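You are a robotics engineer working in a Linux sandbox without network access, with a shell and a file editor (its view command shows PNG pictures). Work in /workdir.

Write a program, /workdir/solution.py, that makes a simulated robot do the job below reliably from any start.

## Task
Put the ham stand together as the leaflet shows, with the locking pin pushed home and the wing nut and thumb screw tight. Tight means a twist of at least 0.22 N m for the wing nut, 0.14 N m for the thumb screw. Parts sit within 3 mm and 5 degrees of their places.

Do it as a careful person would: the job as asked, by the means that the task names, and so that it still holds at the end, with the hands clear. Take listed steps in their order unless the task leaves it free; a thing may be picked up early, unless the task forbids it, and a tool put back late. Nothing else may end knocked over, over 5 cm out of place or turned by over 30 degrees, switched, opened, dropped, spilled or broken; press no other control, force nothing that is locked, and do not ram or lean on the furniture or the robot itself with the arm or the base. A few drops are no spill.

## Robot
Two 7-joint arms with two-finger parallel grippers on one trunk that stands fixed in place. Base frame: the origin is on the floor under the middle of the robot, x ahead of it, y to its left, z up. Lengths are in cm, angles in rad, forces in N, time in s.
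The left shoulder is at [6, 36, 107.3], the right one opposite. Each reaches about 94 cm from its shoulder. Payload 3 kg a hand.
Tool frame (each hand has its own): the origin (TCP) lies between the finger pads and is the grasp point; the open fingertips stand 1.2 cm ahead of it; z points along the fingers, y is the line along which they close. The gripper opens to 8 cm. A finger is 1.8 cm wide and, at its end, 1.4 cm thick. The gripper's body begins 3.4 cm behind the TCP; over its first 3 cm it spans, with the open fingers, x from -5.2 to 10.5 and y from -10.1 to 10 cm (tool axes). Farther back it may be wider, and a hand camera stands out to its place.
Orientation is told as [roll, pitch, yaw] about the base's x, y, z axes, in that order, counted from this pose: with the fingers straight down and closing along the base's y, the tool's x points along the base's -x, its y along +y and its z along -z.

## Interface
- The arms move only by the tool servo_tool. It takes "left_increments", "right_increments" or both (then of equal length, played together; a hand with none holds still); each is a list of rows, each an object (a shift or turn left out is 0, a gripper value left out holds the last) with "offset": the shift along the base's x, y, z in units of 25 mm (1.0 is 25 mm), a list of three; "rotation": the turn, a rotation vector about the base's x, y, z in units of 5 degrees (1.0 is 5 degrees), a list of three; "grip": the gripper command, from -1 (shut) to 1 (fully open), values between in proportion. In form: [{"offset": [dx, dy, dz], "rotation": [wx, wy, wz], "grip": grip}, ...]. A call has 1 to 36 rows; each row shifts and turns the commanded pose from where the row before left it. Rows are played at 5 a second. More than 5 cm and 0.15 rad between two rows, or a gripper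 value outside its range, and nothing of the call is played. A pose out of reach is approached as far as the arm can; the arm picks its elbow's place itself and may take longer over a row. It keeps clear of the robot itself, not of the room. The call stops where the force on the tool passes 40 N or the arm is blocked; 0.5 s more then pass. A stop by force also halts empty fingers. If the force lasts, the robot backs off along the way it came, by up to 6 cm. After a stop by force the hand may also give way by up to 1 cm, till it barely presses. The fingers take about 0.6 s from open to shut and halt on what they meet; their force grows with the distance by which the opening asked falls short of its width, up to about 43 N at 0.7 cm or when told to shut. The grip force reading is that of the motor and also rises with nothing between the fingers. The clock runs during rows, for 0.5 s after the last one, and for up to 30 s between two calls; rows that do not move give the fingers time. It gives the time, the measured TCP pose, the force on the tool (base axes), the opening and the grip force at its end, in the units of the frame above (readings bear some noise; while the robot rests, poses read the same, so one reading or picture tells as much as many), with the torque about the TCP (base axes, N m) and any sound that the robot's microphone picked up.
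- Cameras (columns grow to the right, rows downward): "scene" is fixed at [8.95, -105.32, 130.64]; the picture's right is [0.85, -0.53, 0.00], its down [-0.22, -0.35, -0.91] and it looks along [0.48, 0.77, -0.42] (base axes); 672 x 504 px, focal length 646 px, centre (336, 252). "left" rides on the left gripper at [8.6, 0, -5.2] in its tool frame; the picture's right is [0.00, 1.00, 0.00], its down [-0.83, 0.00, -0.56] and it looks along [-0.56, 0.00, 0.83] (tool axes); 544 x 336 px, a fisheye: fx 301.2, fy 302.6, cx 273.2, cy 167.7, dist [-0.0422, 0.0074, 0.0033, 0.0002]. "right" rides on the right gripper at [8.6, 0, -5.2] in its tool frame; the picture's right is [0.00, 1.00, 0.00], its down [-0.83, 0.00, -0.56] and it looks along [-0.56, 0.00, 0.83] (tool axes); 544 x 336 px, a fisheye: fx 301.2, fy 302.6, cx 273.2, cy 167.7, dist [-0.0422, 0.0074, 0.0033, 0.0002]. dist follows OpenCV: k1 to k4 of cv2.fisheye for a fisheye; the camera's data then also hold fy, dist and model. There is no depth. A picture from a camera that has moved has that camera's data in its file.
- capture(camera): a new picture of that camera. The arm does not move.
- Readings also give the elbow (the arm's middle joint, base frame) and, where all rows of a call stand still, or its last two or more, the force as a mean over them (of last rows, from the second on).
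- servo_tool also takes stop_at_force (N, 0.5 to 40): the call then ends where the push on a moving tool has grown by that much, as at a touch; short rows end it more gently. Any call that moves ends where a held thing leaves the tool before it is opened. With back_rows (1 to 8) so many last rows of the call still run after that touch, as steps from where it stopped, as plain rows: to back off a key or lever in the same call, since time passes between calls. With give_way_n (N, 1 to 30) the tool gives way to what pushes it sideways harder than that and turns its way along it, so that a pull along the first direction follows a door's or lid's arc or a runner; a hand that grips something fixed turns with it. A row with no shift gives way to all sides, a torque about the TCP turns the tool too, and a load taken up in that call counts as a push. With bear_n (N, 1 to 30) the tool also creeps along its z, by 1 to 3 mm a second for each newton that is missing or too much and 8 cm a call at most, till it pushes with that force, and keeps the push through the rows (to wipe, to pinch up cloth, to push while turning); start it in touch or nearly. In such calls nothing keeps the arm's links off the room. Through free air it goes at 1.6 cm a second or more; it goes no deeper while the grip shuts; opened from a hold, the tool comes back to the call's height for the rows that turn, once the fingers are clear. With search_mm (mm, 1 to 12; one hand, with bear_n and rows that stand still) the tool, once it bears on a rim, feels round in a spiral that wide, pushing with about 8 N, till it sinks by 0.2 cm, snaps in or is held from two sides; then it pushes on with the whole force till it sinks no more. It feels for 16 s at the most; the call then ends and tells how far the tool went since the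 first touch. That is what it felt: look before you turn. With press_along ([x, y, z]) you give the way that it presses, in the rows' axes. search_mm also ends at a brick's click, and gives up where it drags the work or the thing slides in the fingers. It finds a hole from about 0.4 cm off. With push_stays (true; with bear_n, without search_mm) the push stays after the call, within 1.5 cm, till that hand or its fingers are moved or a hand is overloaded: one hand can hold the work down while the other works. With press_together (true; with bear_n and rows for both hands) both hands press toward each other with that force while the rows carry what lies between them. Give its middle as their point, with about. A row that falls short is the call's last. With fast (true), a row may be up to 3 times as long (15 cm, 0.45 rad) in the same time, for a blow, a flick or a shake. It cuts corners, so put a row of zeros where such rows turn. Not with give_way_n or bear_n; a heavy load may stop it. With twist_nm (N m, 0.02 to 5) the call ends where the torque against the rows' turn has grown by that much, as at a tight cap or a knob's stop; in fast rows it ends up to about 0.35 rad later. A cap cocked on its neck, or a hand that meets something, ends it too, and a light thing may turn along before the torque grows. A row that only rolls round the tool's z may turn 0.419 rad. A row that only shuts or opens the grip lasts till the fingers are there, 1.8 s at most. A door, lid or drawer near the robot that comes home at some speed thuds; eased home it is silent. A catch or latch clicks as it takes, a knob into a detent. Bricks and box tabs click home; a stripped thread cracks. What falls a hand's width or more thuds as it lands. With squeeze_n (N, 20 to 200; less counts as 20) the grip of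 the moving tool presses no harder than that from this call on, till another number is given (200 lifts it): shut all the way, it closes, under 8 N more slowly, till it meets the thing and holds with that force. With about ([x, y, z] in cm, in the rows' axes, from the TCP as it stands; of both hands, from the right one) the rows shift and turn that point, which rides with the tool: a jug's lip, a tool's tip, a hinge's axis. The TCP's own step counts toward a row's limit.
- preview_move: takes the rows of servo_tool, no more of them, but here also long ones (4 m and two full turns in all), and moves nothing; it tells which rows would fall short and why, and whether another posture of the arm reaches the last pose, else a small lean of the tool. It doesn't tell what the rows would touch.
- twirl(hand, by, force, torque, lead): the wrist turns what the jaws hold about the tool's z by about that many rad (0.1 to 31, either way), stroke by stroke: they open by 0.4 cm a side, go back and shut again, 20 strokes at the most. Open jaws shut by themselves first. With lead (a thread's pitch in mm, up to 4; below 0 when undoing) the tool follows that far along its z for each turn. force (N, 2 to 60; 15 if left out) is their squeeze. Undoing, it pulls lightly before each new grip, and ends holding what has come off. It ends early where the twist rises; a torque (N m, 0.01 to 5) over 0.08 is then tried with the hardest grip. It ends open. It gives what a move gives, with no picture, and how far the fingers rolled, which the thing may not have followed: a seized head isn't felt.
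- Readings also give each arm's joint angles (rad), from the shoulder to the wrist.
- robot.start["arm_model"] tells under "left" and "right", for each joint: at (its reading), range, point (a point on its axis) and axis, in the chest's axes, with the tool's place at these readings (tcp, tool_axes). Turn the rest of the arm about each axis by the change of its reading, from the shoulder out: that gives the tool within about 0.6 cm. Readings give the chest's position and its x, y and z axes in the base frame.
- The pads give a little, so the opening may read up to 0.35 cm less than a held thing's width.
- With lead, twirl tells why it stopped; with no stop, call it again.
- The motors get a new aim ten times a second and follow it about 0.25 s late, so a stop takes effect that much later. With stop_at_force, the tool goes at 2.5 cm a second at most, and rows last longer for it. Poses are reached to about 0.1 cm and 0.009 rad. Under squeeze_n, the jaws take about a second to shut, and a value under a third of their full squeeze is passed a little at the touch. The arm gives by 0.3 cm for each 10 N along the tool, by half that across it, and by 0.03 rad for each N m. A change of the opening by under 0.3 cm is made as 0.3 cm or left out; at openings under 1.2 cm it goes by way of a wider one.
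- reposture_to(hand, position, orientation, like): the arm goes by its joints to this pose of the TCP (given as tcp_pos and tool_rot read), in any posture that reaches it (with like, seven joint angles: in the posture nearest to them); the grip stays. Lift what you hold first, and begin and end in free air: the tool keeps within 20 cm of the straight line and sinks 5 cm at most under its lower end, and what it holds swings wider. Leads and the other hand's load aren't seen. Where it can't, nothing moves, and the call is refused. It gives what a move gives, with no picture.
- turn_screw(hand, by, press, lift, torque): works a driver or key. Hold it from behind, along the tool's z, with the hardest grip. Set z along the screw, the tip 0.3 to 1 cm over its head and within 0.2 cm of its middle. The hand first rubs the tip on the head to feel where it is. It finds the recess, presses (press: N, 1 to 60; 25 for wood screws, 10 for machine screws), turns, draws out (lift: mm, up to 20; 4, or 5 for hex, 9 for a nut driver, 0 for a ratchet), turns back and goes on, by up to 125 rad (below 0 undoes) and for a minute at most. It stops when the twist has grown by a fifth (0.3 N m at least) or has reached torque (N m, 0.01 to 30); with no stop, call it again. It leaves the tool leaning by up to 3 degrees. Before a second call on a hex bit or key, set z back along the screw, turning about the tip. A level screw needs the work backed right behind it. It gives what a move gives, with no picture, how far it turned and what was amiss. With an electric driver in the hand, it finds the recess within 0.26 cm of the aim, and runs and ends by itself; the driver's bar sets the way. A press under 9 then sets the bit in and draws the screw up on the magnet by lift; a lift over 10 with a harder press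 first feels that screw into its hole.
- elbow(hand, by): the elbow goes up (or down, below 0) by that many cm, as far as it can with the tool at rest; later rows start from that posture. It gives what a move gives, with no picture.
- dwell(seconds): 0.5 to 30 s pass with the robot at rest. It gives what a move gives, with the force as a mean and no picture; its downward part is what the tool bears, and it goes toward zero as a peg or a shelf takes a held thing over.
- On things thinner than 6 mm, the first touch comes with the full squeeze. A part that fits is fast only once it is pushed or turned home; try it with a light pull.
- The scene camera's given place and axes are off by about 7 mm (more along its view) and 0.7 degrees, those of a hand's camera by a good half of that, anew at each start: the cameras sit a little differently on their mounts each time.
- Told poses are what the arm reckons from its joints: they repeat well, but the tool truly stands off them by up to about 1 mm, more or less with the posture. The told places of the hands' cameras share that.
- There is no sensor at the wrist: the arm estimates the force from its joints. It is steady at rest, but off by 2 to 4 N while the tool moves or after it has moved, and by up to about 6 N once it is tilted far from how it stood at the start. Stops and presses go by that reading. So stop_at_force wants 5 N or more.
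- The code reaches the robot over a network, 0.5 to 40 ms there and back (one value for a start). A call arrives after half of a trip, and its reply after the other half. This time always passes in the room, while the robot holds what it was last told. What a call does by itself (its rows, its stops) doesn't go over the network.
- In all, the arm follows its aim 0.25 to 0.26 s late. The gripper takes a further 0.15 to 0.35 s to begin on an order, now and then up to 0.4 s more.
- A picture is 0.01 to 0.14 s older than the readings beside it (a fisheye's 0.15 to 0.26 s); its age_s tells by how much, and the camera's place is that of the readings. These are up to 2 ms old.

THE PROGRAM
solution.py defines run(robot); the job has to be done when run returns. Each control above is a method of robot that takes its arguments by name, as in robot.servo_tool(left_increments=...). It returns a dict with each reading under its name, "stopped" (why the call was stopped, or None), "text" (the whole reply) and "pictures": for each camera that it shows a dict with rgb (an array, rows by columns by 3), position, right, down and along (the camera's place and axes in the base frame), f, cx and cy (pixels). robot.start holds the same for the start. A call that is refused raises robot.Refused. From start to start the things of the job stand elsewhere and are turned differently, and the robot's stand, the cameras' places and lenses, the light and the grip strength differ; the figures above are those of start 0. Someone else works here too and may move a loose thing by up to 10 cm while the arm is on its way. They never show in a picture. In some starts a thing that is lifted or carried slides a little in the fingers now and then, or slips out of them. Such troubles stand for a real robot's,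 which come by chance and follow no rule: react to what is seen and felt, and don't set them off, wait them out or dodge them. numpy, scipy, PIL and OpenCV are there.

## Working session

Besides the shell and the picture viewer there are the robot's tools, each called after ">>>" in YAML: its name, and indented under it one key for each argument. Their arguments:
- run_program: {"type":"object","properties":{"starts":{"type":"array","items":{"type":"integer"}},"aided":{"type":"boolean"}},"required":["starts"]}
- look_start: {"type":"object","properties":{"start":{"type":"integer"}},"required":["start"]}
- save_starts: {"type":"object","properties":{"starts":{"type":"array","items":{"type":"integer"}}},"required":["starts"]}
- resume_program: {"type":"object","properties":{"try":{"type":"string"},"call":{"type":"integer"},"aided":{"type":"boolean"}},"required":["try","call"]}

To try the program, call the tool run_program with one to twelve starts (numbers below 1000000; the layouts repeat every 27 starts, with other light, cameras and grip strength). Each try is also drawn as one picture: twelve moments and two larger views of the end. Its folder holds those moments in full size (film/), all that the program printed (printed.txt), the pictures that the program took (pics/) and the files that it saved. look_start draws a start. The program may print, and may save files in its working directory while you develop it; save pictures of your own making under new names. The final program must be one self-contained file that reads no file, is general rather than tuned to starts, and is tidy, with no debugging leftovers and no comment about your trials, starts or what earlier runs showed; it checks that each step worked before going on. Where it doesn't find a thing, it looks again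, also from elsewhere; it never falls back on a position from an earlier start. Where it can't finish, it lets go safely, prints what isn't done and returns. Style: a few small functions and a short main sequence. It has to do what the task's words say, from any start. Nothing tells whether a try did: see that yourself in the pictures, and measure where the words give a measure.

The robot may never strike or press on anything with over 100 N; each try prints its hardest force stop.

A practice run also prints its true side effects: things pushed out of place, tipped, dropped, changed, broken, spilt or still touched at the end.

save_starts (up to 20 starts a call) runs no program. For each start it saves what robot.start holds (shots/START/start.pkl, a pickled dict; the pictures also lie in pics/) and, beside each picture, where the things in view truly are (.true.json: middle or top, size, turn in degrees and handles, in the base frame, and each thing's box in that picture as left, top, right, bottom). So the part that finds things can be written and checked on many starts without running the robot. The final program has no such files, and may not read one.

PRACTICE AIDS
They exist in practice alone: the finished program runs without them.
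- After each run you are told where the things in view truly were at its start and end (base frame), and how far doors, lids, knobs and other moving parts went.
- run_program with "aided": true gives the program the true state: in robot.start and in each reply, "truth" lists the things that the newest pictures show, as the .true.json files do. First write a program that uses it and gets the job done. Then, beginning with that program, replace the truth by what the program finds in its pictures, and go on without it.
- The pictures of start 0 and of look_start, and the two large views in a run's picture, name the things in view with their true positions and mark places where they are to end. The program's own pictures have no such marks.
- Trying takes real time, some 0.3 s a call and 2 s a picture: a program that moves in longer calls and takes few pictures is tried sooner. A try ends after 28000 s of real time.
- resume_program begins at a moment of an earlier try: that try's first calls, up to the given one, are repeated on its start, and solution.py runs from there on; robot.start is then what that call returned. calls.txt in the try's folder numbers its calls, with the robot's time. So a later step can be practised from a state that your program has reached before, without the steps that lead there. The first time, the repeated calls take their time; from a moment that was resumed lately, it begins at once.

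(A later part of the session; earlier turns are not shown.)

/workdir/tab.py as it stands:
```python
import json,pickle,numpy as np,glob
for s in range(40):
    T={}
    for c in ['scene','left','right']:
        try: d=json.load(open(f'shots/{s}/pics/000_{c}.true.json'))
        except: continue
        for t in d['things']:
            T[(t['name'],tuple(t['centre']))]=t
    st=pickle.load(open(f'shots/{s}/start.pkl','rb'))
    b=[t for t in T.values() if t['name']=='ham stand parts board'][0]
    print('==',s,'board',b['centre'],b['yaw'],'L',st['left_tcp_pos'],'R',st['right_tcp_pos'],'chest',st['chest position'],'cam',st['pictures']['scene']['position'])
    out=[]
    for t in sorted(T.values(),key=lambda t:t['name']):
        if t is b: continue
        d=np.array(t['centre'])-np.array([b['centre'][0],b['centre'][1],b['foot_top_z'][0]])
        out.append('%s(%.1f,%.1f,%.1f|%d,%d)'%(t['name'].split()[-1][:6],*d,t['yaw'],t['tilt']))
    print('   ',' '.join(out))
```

```bash
cd /workdir; ls -R runs/004_start0 | head -100 | tr '\n' ' '; head -c 2500 runs/004_start0/printed.txt; echo; cut -c1-200 runs/004_start0/calls.txt | head -30
```

```text
runs/004_start0: calls.txt film film.png log.pkl pics printed.txt solution.py  runs/004_start0/film: 00_0s.png 01_5s.png 02_11s.png 03_11s.png 04_16s.png 05_22s.png 06_28s.png 07_34s.png 08_40s.png 09_40s.png 10_46s.png 11_46s.png  runs/004_start0/pics: 000_left.json 000_left.png 000_right.json 000_right.png 000_scene.json 000_scene.png 002_left.json 002_left.png 004_left.json 004_left.png 007_left.json 007_left.png 009_left.json 009_left.png 011_left.json 011_left.png 013_left.json 013_left.png 015_left.json 015_left.png 018_left.json 018_left.png 020_left.json 020_left.png 022_left.json 022_left.png 024_left.json 024_left.png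 027_left.json 027_left.png 029_left.json 029_left.png 031_left.json 031_left.png 033_left.json 033_left.png 036_left.json 036_left.png 039_left.json 039_left.png 042_left.json 042_left.png 045_right.json 045_right.png 048_right.json 048_right.png 050_right.json 050_right.png 052_right.json 052_right.png 054_right.json 054_right.png 057_right.json 057_right.png 059_right.json 059_right.png 063_right.json 063_right.png /workdir/runs/004_start0 2 ['Refused', 'start']
move left 3 err [ 0.01  0.05 -0.06] None [] 0.9
clock: 1.1
left_tcp_pos: [55.01, 26.05, 109.94]
left_tool_rot: [0.0, 0.002, -0.002]
left_contact_force: [0.1, 0.4, 0.2]
left_wrist_torque: [-0.07, -0.14, -0.13]
left_grip_width: 8.0
left_finger_force: 0.1
left_joint angles: [0.065, -0.162, 0.129, 2.18, 0.023, 1.124, 0.18]
left_elbow: [8.89, 34.79, 139.8]
right_tcp_pos: [40.65, -5.45, 110.11]
right_tool_rot: [0.0, 0.0, 0.0]
right_contact_force: [1.2, -0.4, 0.2]
right_wrist_torque: [-0.09, 0.16, 0.13]
right_grip_width: 8.0
right_finger_force: 0.1
right_joint angles: [0.565, -0.283, 0.147, 2.297, 0.045, 1.126, 0.686]
right_elbow: [4.49, -35.5, 139.89]
left joints allow a turn about the tool's z of: [3.84, -1.92]
chest position: [-0.02, 0.0, 107.31]
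chest axes: [[1.0, 0.0, 0.0001], [0.0, 1.0, 0.0], [-0.0001, 0.0, 1.0]]
{'stopped': None, 'clock': 1.1, 'left_tcp_pos': [55.01, 26.05, 109.94], 'left_tool_rot': [0.0, 0.002, -0.002], 'left_contact_force': [0.1, 0.4, 0.2], 'left_wrist_torque': [-0.07, -0.14, -0.13], 'left_grip_width': 8.0, 'left_finger_force': 0.1, 'left_joint angles': [0.065, -0.162, 0.129, 2.18, 0.023, 1.124, 0.18], 'left_elbow': [8.89, 34.79, 139.8], 'right_tcp_pos': [40.65, -5.45, 110.11], 'right_tool_rot': [0.0, 0.0, 0.0], 'right_contact_force': [1.2, -0.4, 0.2], 'right_wrist_torque': [-0.09, 0.16, 0.13], 'right_grip_width': 8.0, 'right_finger_force': 0.1, 'right_joint angles': [0.565, -0.283, 0.147, 2.297, 0.045, 1.126, 0.686], 'right_elbow': [4.49, -35.5, 139.89], "left joints allow a turn about the tool's z of": [3.84, -1.92], 'chest position': [-0.02, 0.0, 107.31], 'chest axes': [[1.0, 0.0, 0.0001], [0.0, 1.0, 0.0], [-0.0001, 0.0, 1.0]], 'truth': [{'name': 'ham stand base', 'centre': [63.9, -13.6, 83.5], 'size': [40.0, 15.0, 7.0], 'yaw': -86.0, 'tilt': 0, 'foot_top_z': [80.0, 87.0]}, {'name': 'upright arm', 'centre': [75.0, 37.1, 92.4], 'size': [9.7, 3.0, 22.1], 'yaw': -90.0, 'tilt': 0, 'foot_top_z': [81.4, 103.5]}, {'name': 'locking pin', 'centre': [60.6, 22.0, 83.2], 'size': [2.0, 9.7, 2.0], 'yaw': -90.0, 'tilt': 0, 'foot_top_z': [82.2, 84.2]}, {'name': 'cradle block', 'centre': [76.4, 22.5, 83.6], 'size': [6.0, 2.6, 6.2], 'yaw': -90.0, 'tilt': 0, 'foot_top_z': [80.5, 86.7]}, {'name': 'cradle block', 'centre': [76.4, 14.5, 83.6], 'size': [6.0, 2.6, 6.2], 'yaw': -90.0, 'tilt': 0, 'foot_top_z': [80.5, 86.7]}, {'name': 'steel spike', 'centre': [69.5, 12.5, 82.9], 'size': [2.4, 2.4, 4.6], 'yaw': -90
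1 1.1 s servo_tool
2 1.2 s capture
3 3.2 s servo_tool
4 3.2 s capture
5 5.3 s servo_tool
6 5.3 s capture
7 6.7 s servo_tool
8 6.7 s capture
9 7.4 s servo_tool
10 7.5 s capture
11 8.2 s servo_tool
12 8.2 s capture
13 9.7 s servo_tool
14 9.7 s capture
15 10.8 s servo_tool
16 10.9 s capture
17 12.0 s servo_tool
18 12.1 s capture
19 13.8 s servo_tool
20 13.8 s capture
21 15.0 s servo_tool
22 15.0 s capture
23 16.1 s servo_tool
24 16.2 s capture
25 17.9 s servo_tool
26 17.9 s capture
27 19.1 s servo_tool
28 19.2 s capture
29 20.5 s servo_tool
30 20.5 s capture
```

View /workdir/runs/004_start0/film.png

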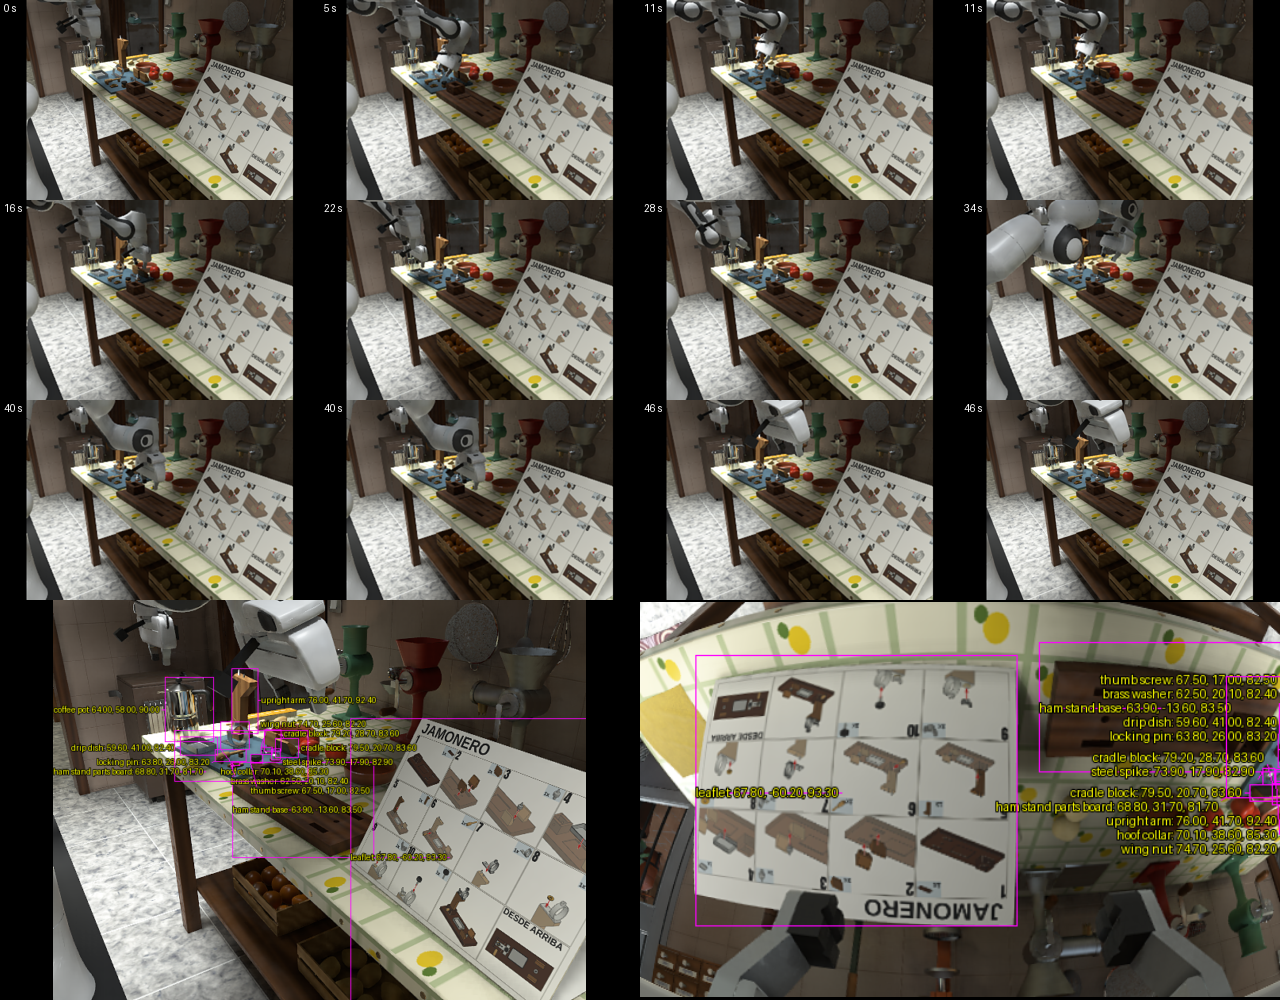

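```bash
cd /workdir; python3 -c "
import pickle
from PIL import Image
L=pickle.load(open('runs/004_start0/log.pkl','rb'))
for i,(h,r) in enumerate(L):
    print(i,[(t['centre'],t['yaw']) for t in r['truth'] if 'board' in t['name']], r['pictures'][h]['position'])
def sheet(ids,f,k=1.5):
    w,h_=int(544*k),int(336*k)
    W=Image.new('RGB',(w*2,h_*((len(ids)+1)//2)))
    for j,i in enumerate(ids):
        h,r=L[i]; W.paste(Image.fromarray(r['pictures'][h]['rgb']).resize((w,h_),Image.BICUBIC),(w*(j%2),h_*(j//2)))
    W.save(f)
sheet([1,2,3,4,5,6],'/tmp/a.png'); sheet([9,10,11,12,13,14],'/tmp/b.png');sheet([16,17,18,20,21,24],'/tmp/c.png')
"
```

```text
0 [([66.5, 27.0, 81.7], -90.0)] [ 46.29  26.02 115.07]
1 [([66.5, 27.0, 81.7], -90.0)] [ 65.09  26.89 118.  ]
2 [([66.5, 27.0, 81.7], -90.0)] [59.83 15.84 97.88]
3 [([66.5, 27.0, 81.7], -90.0)] [66.37 14.41 97.9 ]
4 [([66.5, 27.0, 81.7], -90.0)] [66.42 14.45 97.97]
5 [([66.5, 27.0, 81.7], -90.0)] [66.65 15.36 97.95]
6 [([66.5, 27.0, 81.7], -90.0)] [60.8  21.9  98.89]
7 [([68.9, 30.6, 81.7], -84.0)] [ 65.91  29.89 101.1 ]
8 [([68.8, 31.7, 81.7], -82.0)] [58.76 36.02 97.85]
9 [([68.8, 31.7, 81.7], -82.0)] [51.25 15.99 94.72]
10 [([68.8, 31.7, 81.7], -82.0)] [59.09 13.9  94.75]
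11 [([68.8, 31.7, 81.7], -82.0)] [67.19 17.99 95.75]
12 [([68.8, 31.7, 81.7], -82.0)] [62.21 20.81 94.67]
13 [([68.8, 31.7, 81.7], -82.0)] [52.11 22.04 95.65]
14 [([68.8, 31.7, 81.7], -82.0)] [57.3  29.97 97.78]
15 [([68.8, 31.7, 81.7], -82.0)] [50.11 35.97 94.79]
16 [([68.8, 31.7, 81.7], -82.0)] [ 63.51  37.01 109.08]
17 [([68.8, 31.7, 81.7], -82.0)] [53.21 36.87 96.01]
18 [([68.8, 31.7, 81.7], -82.0)] [ 62.48 -12.81 117.02]
19 [([68.8, 31.7, 81.7], -82.0)] [ 62.43  -7.11 110.71]
20 [] [ 63.8  -13.    99.14]
21 [] [ 64.76 -25.96  98.99]
22 [] [ 56.   -25.94  96.23]
23 [([68.8, 31.7, 81.7], -82.0)] [ 54.88 -12.92  96.32]
24 [([68.8, 31.7, 81.7], -82.0)] [ 5.393e+01 -8.000e-02  9.919e+01]
25 [([68.8, 31.7, 81.7], -82.0)] [ 35.18 -44.91 117.03]
```

View /tmp/a.png

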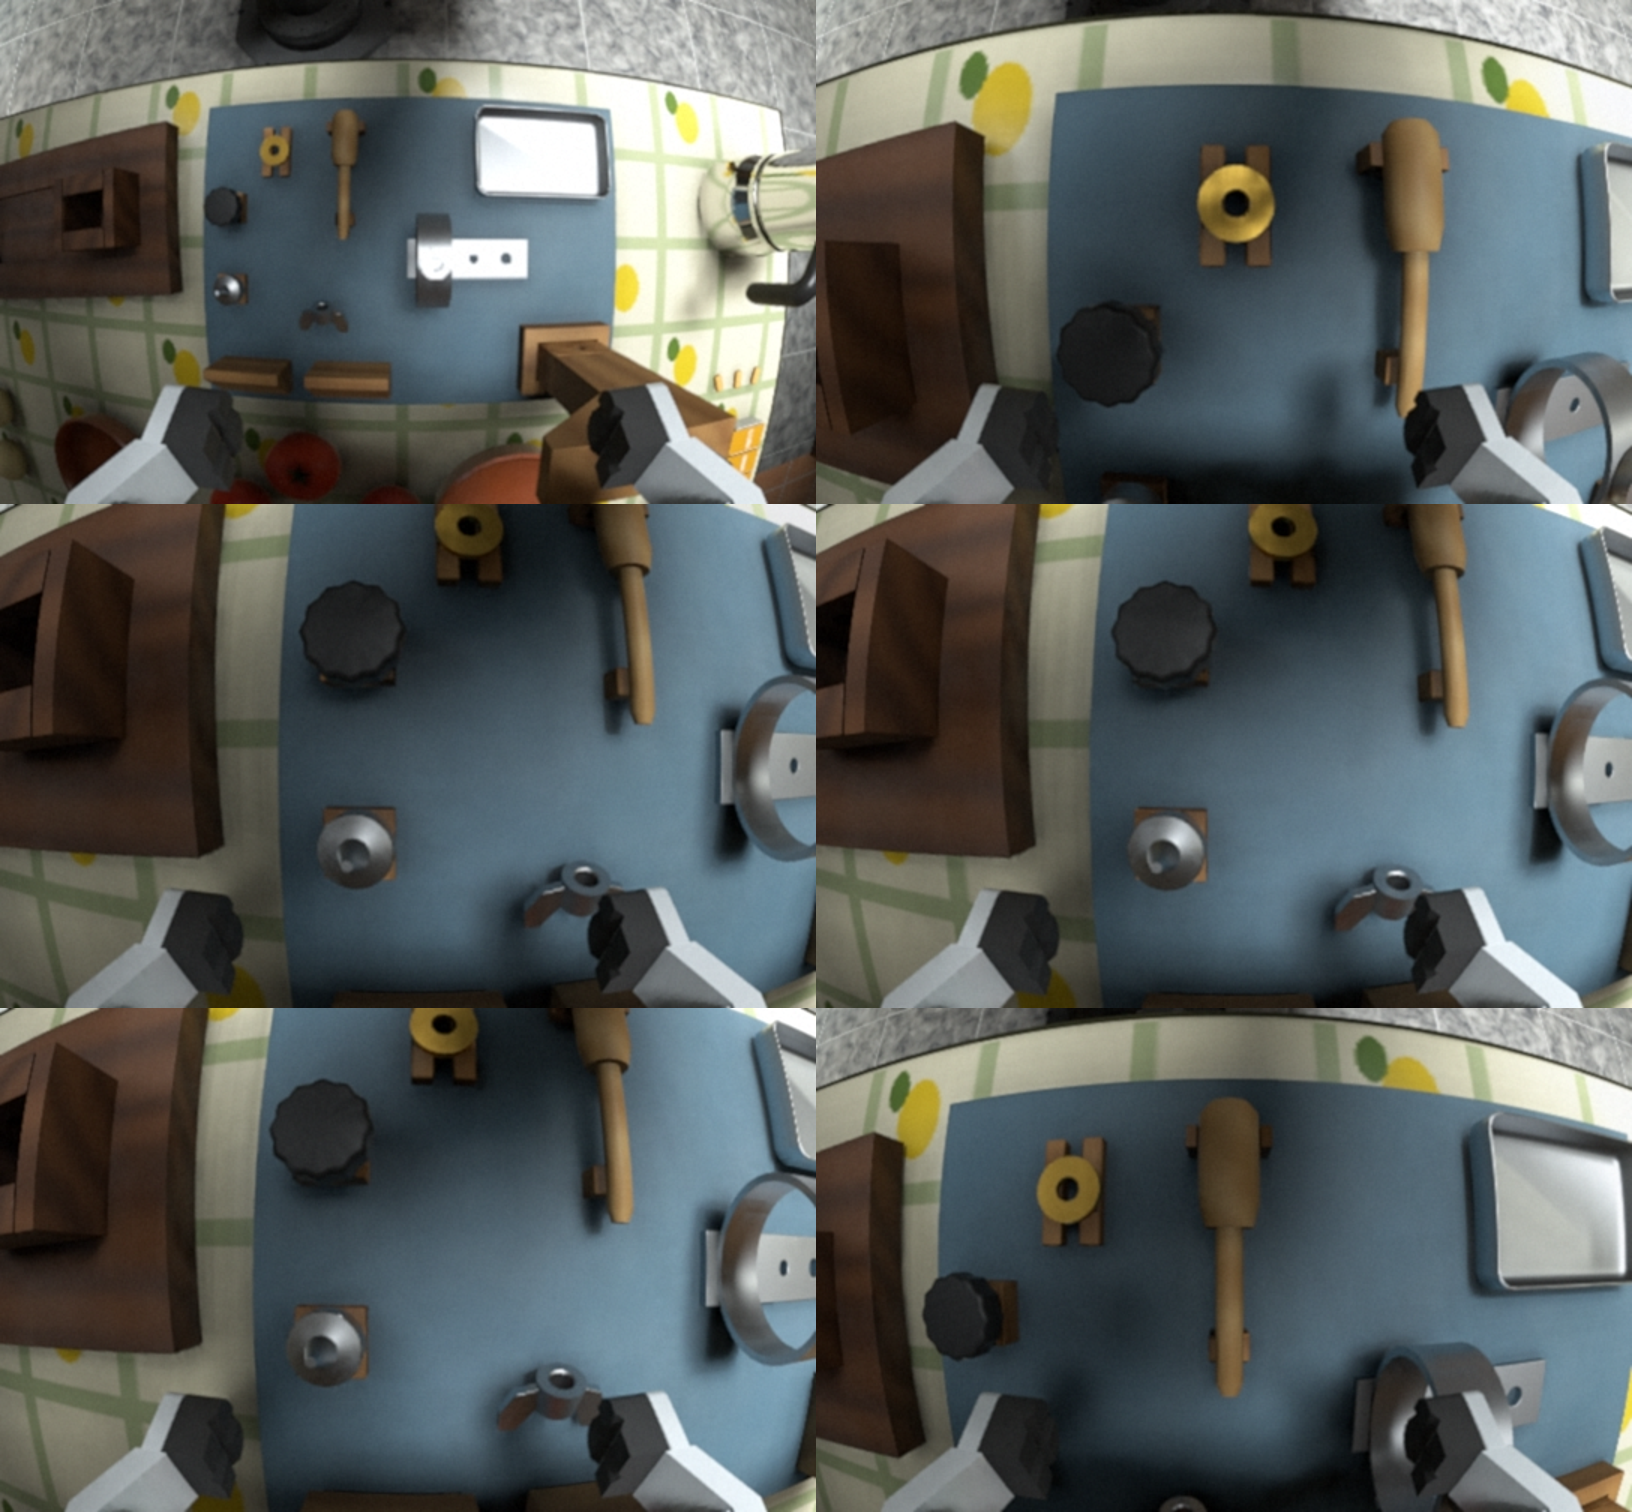

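View /tmp/b.png

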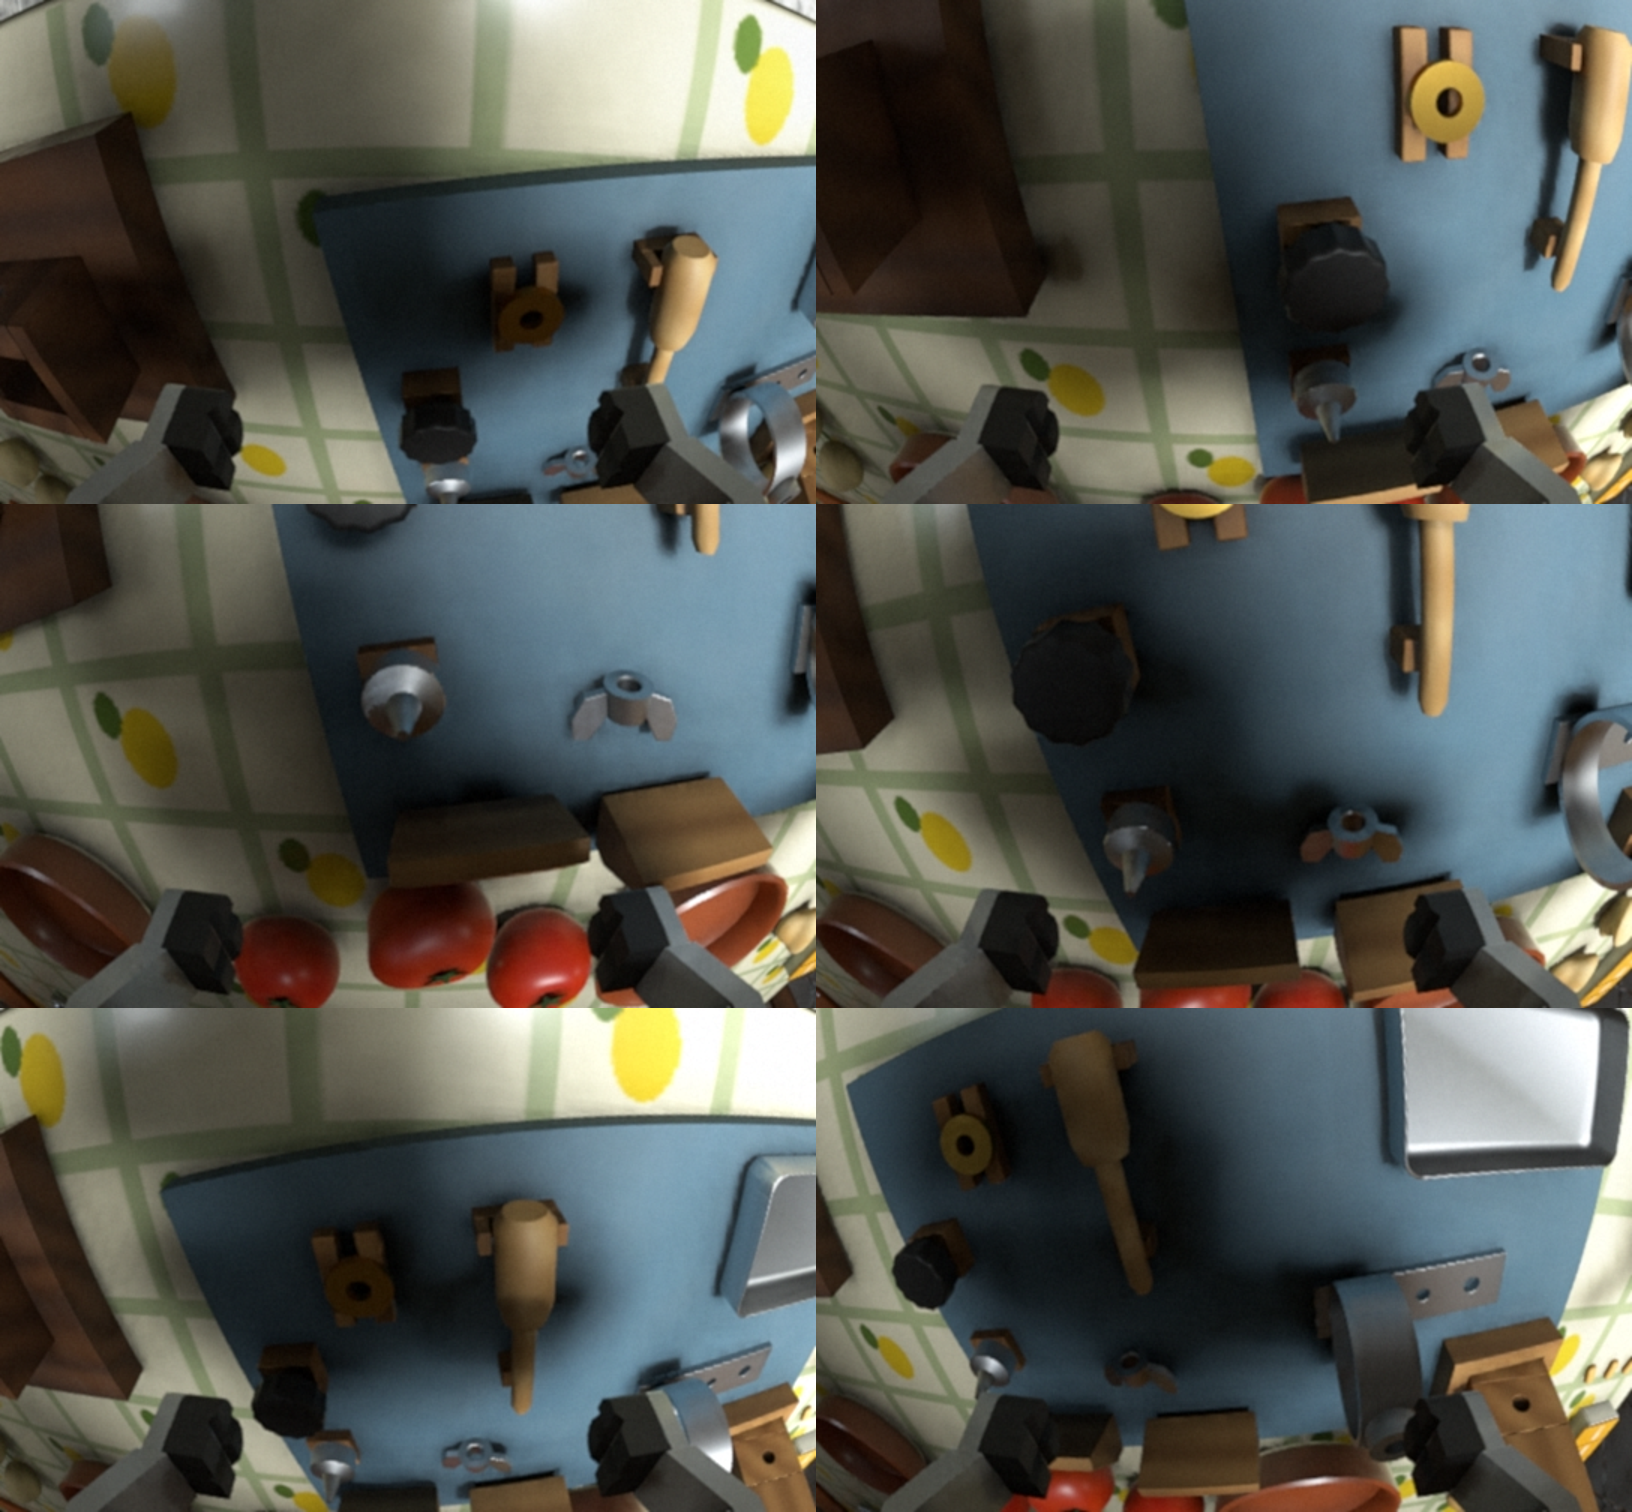

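View /tmp/c.png

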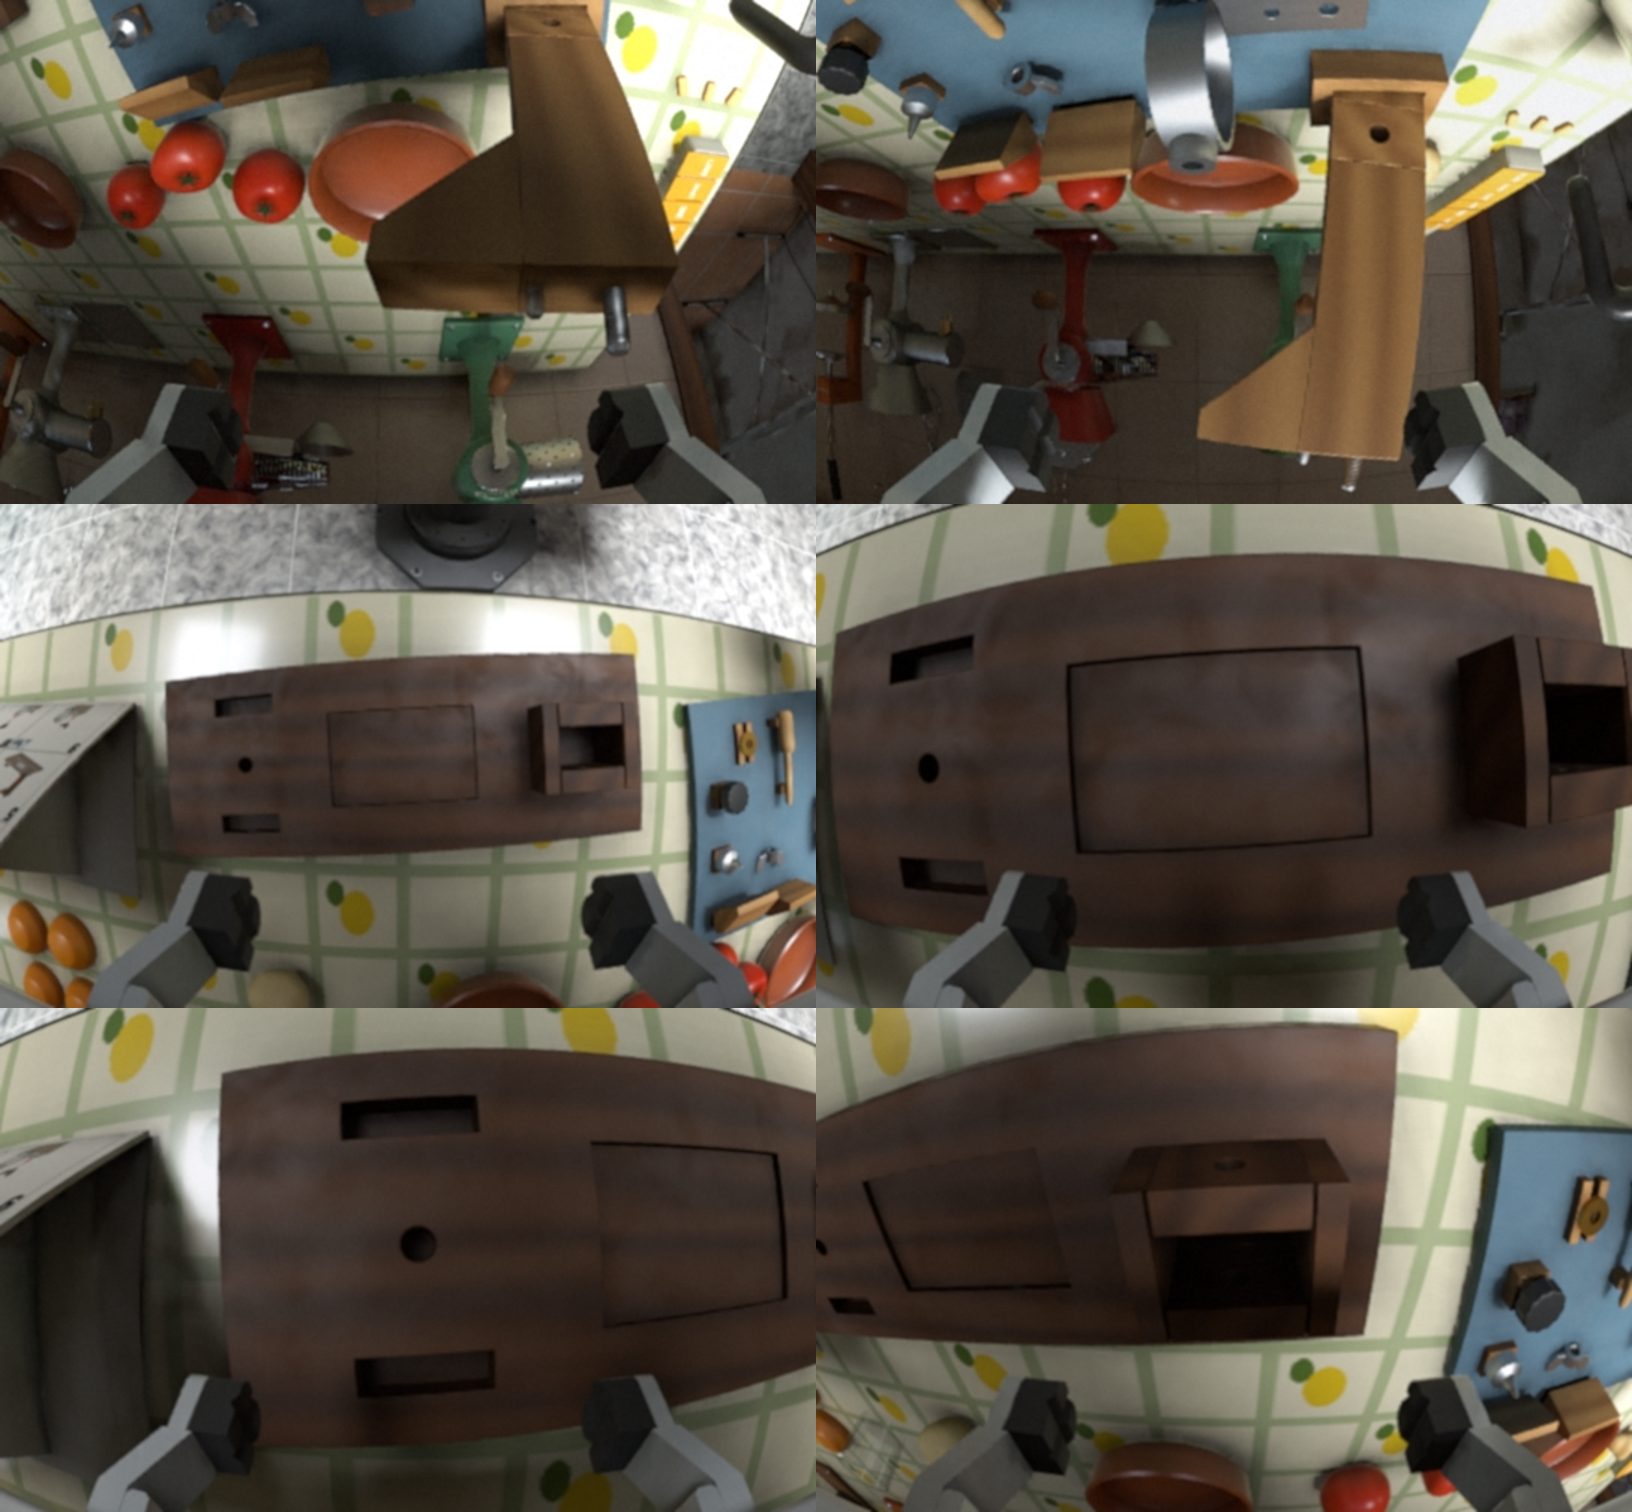

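```bash
cd /workdir
cat > dev.py <<'E'
import numpy as np, time, os, pickle
from scipy.spatial.transform import Rotation as Rot
R0=np.diag([-1.,1,-1])
def rot(ax,a): return Rot.from_rotvec(np.array(ax,float)*a).as_matrix()
def down(yaw=0,pitch=0,roll=0): return rot([0,0,1],np.radians(yaw))@rot([0,1,0],np.radians(pitch))@rot([1,0,0],np.radians(roll))@R0
class B:
    def __init__(s,robot): s.r=robot; s.s=dict(robot.start); s.n=0; s.log=[]; s.truth={}; s.up(robot.start)
    def up(s,r):
        s.s.update(r)
        for t in r.get('truth',[]): s.truth[t['name']]=t
        return r
    def pose(s,h): return np.array(s.s[h+'_tcp_pos']), Rot.from_euler('xyz',s.s[h+'_tool_rot']).as_matrix()@R0
    def rep(s,what,h,r):
        print(what,h[0],s.s[h+'_tcp_pos'],s.s[h+'_tool_rot'],'F',s.s[h+'_contact_force'],'T',s.s[h+'_wrist_torque'],'w',s.s[h+'_grip_width'],s.s[h+'_finger_force'],r['stopped'] or '',*s.extra(r))
    def extra(s,r): return [l for l in r['text'].split('\n') if not l.startswith(('left','right','chest','clock'))]
    def move(s,h,p,R=None,step=3.5,quiet=False,**kw):
        p0,Ra=s.pose(h); R=Ra if R is None else R; d=np.array(p)-p0; w=Rot.from_matrix(R@Ra.T).as_rotvec()
        n=int(max(1,np.ceil(np.linalg.norm(d)/step),np.ceil(np.linalg.norm(w)/.14)))
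        rows=[dict(offset=list(d/n/2.5),rotation=list(np.degrees(w)/n/5))]*n
        r=s.up(s.r.servo_tool(**{h+'_increments':rows},**kw))
        e=np.linalg.norm(s.pose(h)[0]-p); ea=np.linalg.norm(Rot.from_matrix(R@s.pose(h)[1].T).as_rotvec())
        if not quiet or e>.3 or ea>.03: s.rep('move(%.2f %.3f)'%(e,ea),h,r)
        return r
    def rel(s,h,d,**kw): return s.move(h,s.pose(h)[0]+np.array(d),**kw)
    def grip(s,h,w,**kw):
        r=s.up(s.r.servo_tool(**{h+'_increments':[dict(grip=w/4-1),{}]},**kw)); s.rep('grip',h,r); return r
    def cap(s,h,tag=''):
        s.up(s.r.dwell(seconds=.5)); r=s.up(s.r.capture(camera=h))
        s.log.append(dict(hand=h,tag=tag,pic=r['pictures'][h],state={k:v for k,v in s.s.items() if k not in('pictures','arm_model')})); return r
    def view(s,h,target,dist,R,tag=''):
        along=R@np.array([-.563,0,.826]); c=np.array(target)-along*dist
        s.move(h,c-R@np.array([8.6,0,-5.2]),R,quiet=True); return s.cap(h,tag)
    def save(s): pickle.dump(s.log,open('log.pkl','wb'))
def sheet(L,ids,f='/tmp/a.png',k=1.5,cols=2,flip=False,gamma=1):
    from PIL import Image, ImageDraw
    w,h=int(544*k),int(336*k)
    W=Image.new('RGB',(w*cols,h*((len(ids)+cols-1)//cols)))
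    for j,i in enumerate(ids):
        a=L[i]['pic']['rgb']; a=(255*(a/255.)**gamma).astype(np.uint8)
        im=Image.fromarray(a[::-1,::-1] if flip else a).resize((w,h),Image.BICUBIC); ImageDraw.Draw(im).text((3,3),f"{i} {L[i].get('tag','')}",fill=(255,0,255))
        W.paste(im,(w*(j%cols),h*(j//cols)))
    W.save(f)
E
cat > solution.py <<'E'
import sys; sys.path.insert(0,'/workdir')
from dev import *
def run(robot):
    b=B(robot)
    try: go(b)
    finally: b.save()
def go(b):
    L,R='left','right'
    b.move(L,[50,26,112],down())
    # calibration views
    for yaw,p in ((0,0),(0,25),(-60,15),(60,15),(-120,30),(-170,34)):
        b.view(L,[63,20,82],33,down(yaw,p),'calL')
    b.move(L,[50,30,112],down(-60))
    for yaw,p in ((0,0),(0,25),(60,15),(-60,15),(-120,30),(-170,34)):
        b.view(R,[64,-13,82],31,down(yaw,p),'calR')
    b.move(R,[45,-25,112],down(-60))
    b.move(R,[45,-45,112],down())
    for t in ([64,-47,100],[64,-57,100],[64,-67,100],[64,-75,100]):
        b.view(R,[69,t[1],99],19,down(0,-20),'leaf')
    for t in ([64,-75,100],[64,-67,100],[64,-57,100],[64,-47,100]):
        b.view(R,[62,t[1],87],19,down(0,-20),'leaf')
    b.move(R,[42,-30,108],down())
    # look at the left hand
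    b.move(R,[38,-18,104],down(90,-56))
    for yaw in (0,-90,-180):
        b.move(L,[38,12,108],down(yaw)); b.cap(R,'hand%d'%yaw)
    b.grip(L,2); b.cap(R,'hand'); b.cap(L,'w2')
    b.move(L,[38,12,108],down(-90)); b.cap(R,'hand')
    b.grip(L,0); b.cap(R,'hand'); b.cap(L,'w0')
E
```

```text
(no output)
```

>>> run_program:
  starts: [0]
  aided: true

```text
start 0: the program ran to its end; ended at 102 s after 88 calls; force stops 0; side effects: none; picture: runs/005_start0/film.png
truly, at the start (base frame, cm): ham stand base middle [63.9, -13.6, 83.5], turned -86.0 degrees; upright arm middle [75.0, 37.1, 92.4], turned -90.0 degrees; locking pin middle [60.6, 22.0, 83.2], turned -90.0 degrees; cradle block middle [76.4, 22.5, 83.6], turned -90.0 degrees; cradle block middle [76.4, 14.5, 83.6], turned -90.0 degrees; steel spike middle [69.5, 12.5, 82.9], turned -90.0 degrees; drip dish middle [58.7, 37.5, 82.4], turned -90.0 degrees; hoof collar middle [67.0, 31.5, 85.3], turned -90.0 degrees; brass washer middle [58.5, 16.2, 82.4], turned -90.0 degrees; wing nut middle [71.7, 20.2, 82.1], turned 88.0 degrees; thumb screw middle [63.0, 12.5, 82.5], turned -90.0 degrees; ham stand parts board middle [66.5, 27.0, 81.7], turned -90.0 degrees; coffee pot middle [64.0, 58.0, 90.0], turned -40.0 degrees
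truly, at the end (base frame, cm): ham stand base middle [63.9, -13.6, 83.5], turned -86.0 degrees; upright arm middle [75.0, 37.1, 92.4], turned -90.0 degrees; locking pin middle [60.6, 22.0, 83.2], turned -90.0 degrees; cradle block middle [76.4, 22.5, 83.6], turned -90.0 degrees; cradle block middle [76.4, 14.5, 83.6], turned -90.0 degrees; steel spike middle [69.5, 12.5, 82.9], turned -90.0 degrees; drip dish middle [58.7, 37.5, 82.4], turned -90.0 degrees; hoof collar middle [67.0, 31.5, 85.3], turned -90.0 degrees; brass washer middle [58.5, 16.2, 82.4], turned -90.0 degrees; wing nut middle [71.7, 20.2, 82.1], turned 88.0 degrees; thumb screw middle [63.0, 12.5, 82.5], turned -90.0 degrees; ham stand parts board middle [66.5, 27.0, 81.7], turned -90.0 degrees
move(0.05 0.003) l [49.99, 26.04, 112.02] [0.0, -0.002, -0.002] F [0.5, -0.3, -1.2] T [-0.02, -0.14, -0.15] w 8.0 0.0 
move(0.08 0.010) l [49.95, 29.96, 111.95] [-0.007, -0.005, -1.042] F [-1.2, -0.8, 0.0] T [0.19, -0.32, -0.09] w 8.0 0.0 
move(1.23 0.322) r [61.02, -14.38, 103.91] [0.012, 0.585, -2.639] F [1.2, 0.0, 1.0] T [-0.1, 0.39, 0.29] w 8.0 0.1 
move(0.08 0.002) r [44.94, -25.02, 111.95] [-0.002, 0.0, -1.047] F [1.8, 0.1, -1.2] T [0.0, 0.32, 0.17] w 8.0 0.1 
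move(0.10 0.007) r [45.02, -44.91, 112.04] [0.005, -0.005, 0.0] F [0.5, 1.0, 0.0] T [0.0, 0.11, 0.1] w 8.0 0.1 
move(0.07 0.006) r [42.06, -30.04, 107.98] [0.002, -0.005, -0.002] F [1.1, -0.4, 0.1] T [0.09, 0.0, 0.16] w 8.0 0.0 
move(0.07 0.008) r [37.99, -17.96, 103.94] [-0.012, -0.976, 1.585] F [0.7, 0.2, 1.1] T [-0.07, 0.22, 0.1] w 8.0 0.1 
move(0.06 0.005) l [38.02, 12.05, 107.97] [-0.002, -0.003, 0.003] F [-1.2, 1.7, 0.1] T [-0.2, -0.19, -0.02] w 8.0 0.0 
move(0.05 0.006) l [38.02, 12.04, 107.97] [0.004, 0.002, -1.574] F [1.4, 1.1, -1.1] T [-0.23, 0.15, 0.02] w 8.0 0.0 
move(0.03 0.005) l [37.98, 12.02, 108.02] [0.003, 0.004, 3.142] F [-1.7, -0.2, -0.9] T [-0.02, -0.23, -0.02] w 8.0 0.0 
grip l [37.97, 12.03, 108.03] [0.003, 0.003, -3.138] F [-1.7, 0.1, -0.7] T [-0.04, -0.23, -0.03] w 2.03 0.1 
move(0.06 0.007) l [37.98, 12.05, 107.98] [-0.004, -0.005, -1.574] F [-0.6, 1.5, -0.5] T [-0.22, -0.28, -0.01] w 2.03 0.1 
grip l [38.0, 12.05, 107.98] [-0.004, -0.005, -1.578] F [-0.9, 1.3, -1.4] T [-0.21, -0.32, -0.03] w 0.0 29.4
```

```bash
cd /workdir; python3 -c "
from dev import *
L=pickle.load(open('runs/005_start0/log.pkl','rb'))
print(len(L))
sheet(L,[12,13,14,17,18,19],'/tmp/a.png',flip=True); sheet(L,[20,21,22,23,24,25,26,27],'/tmp/b.png',k=1.2,flip=True)
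"
```

```text
28
```

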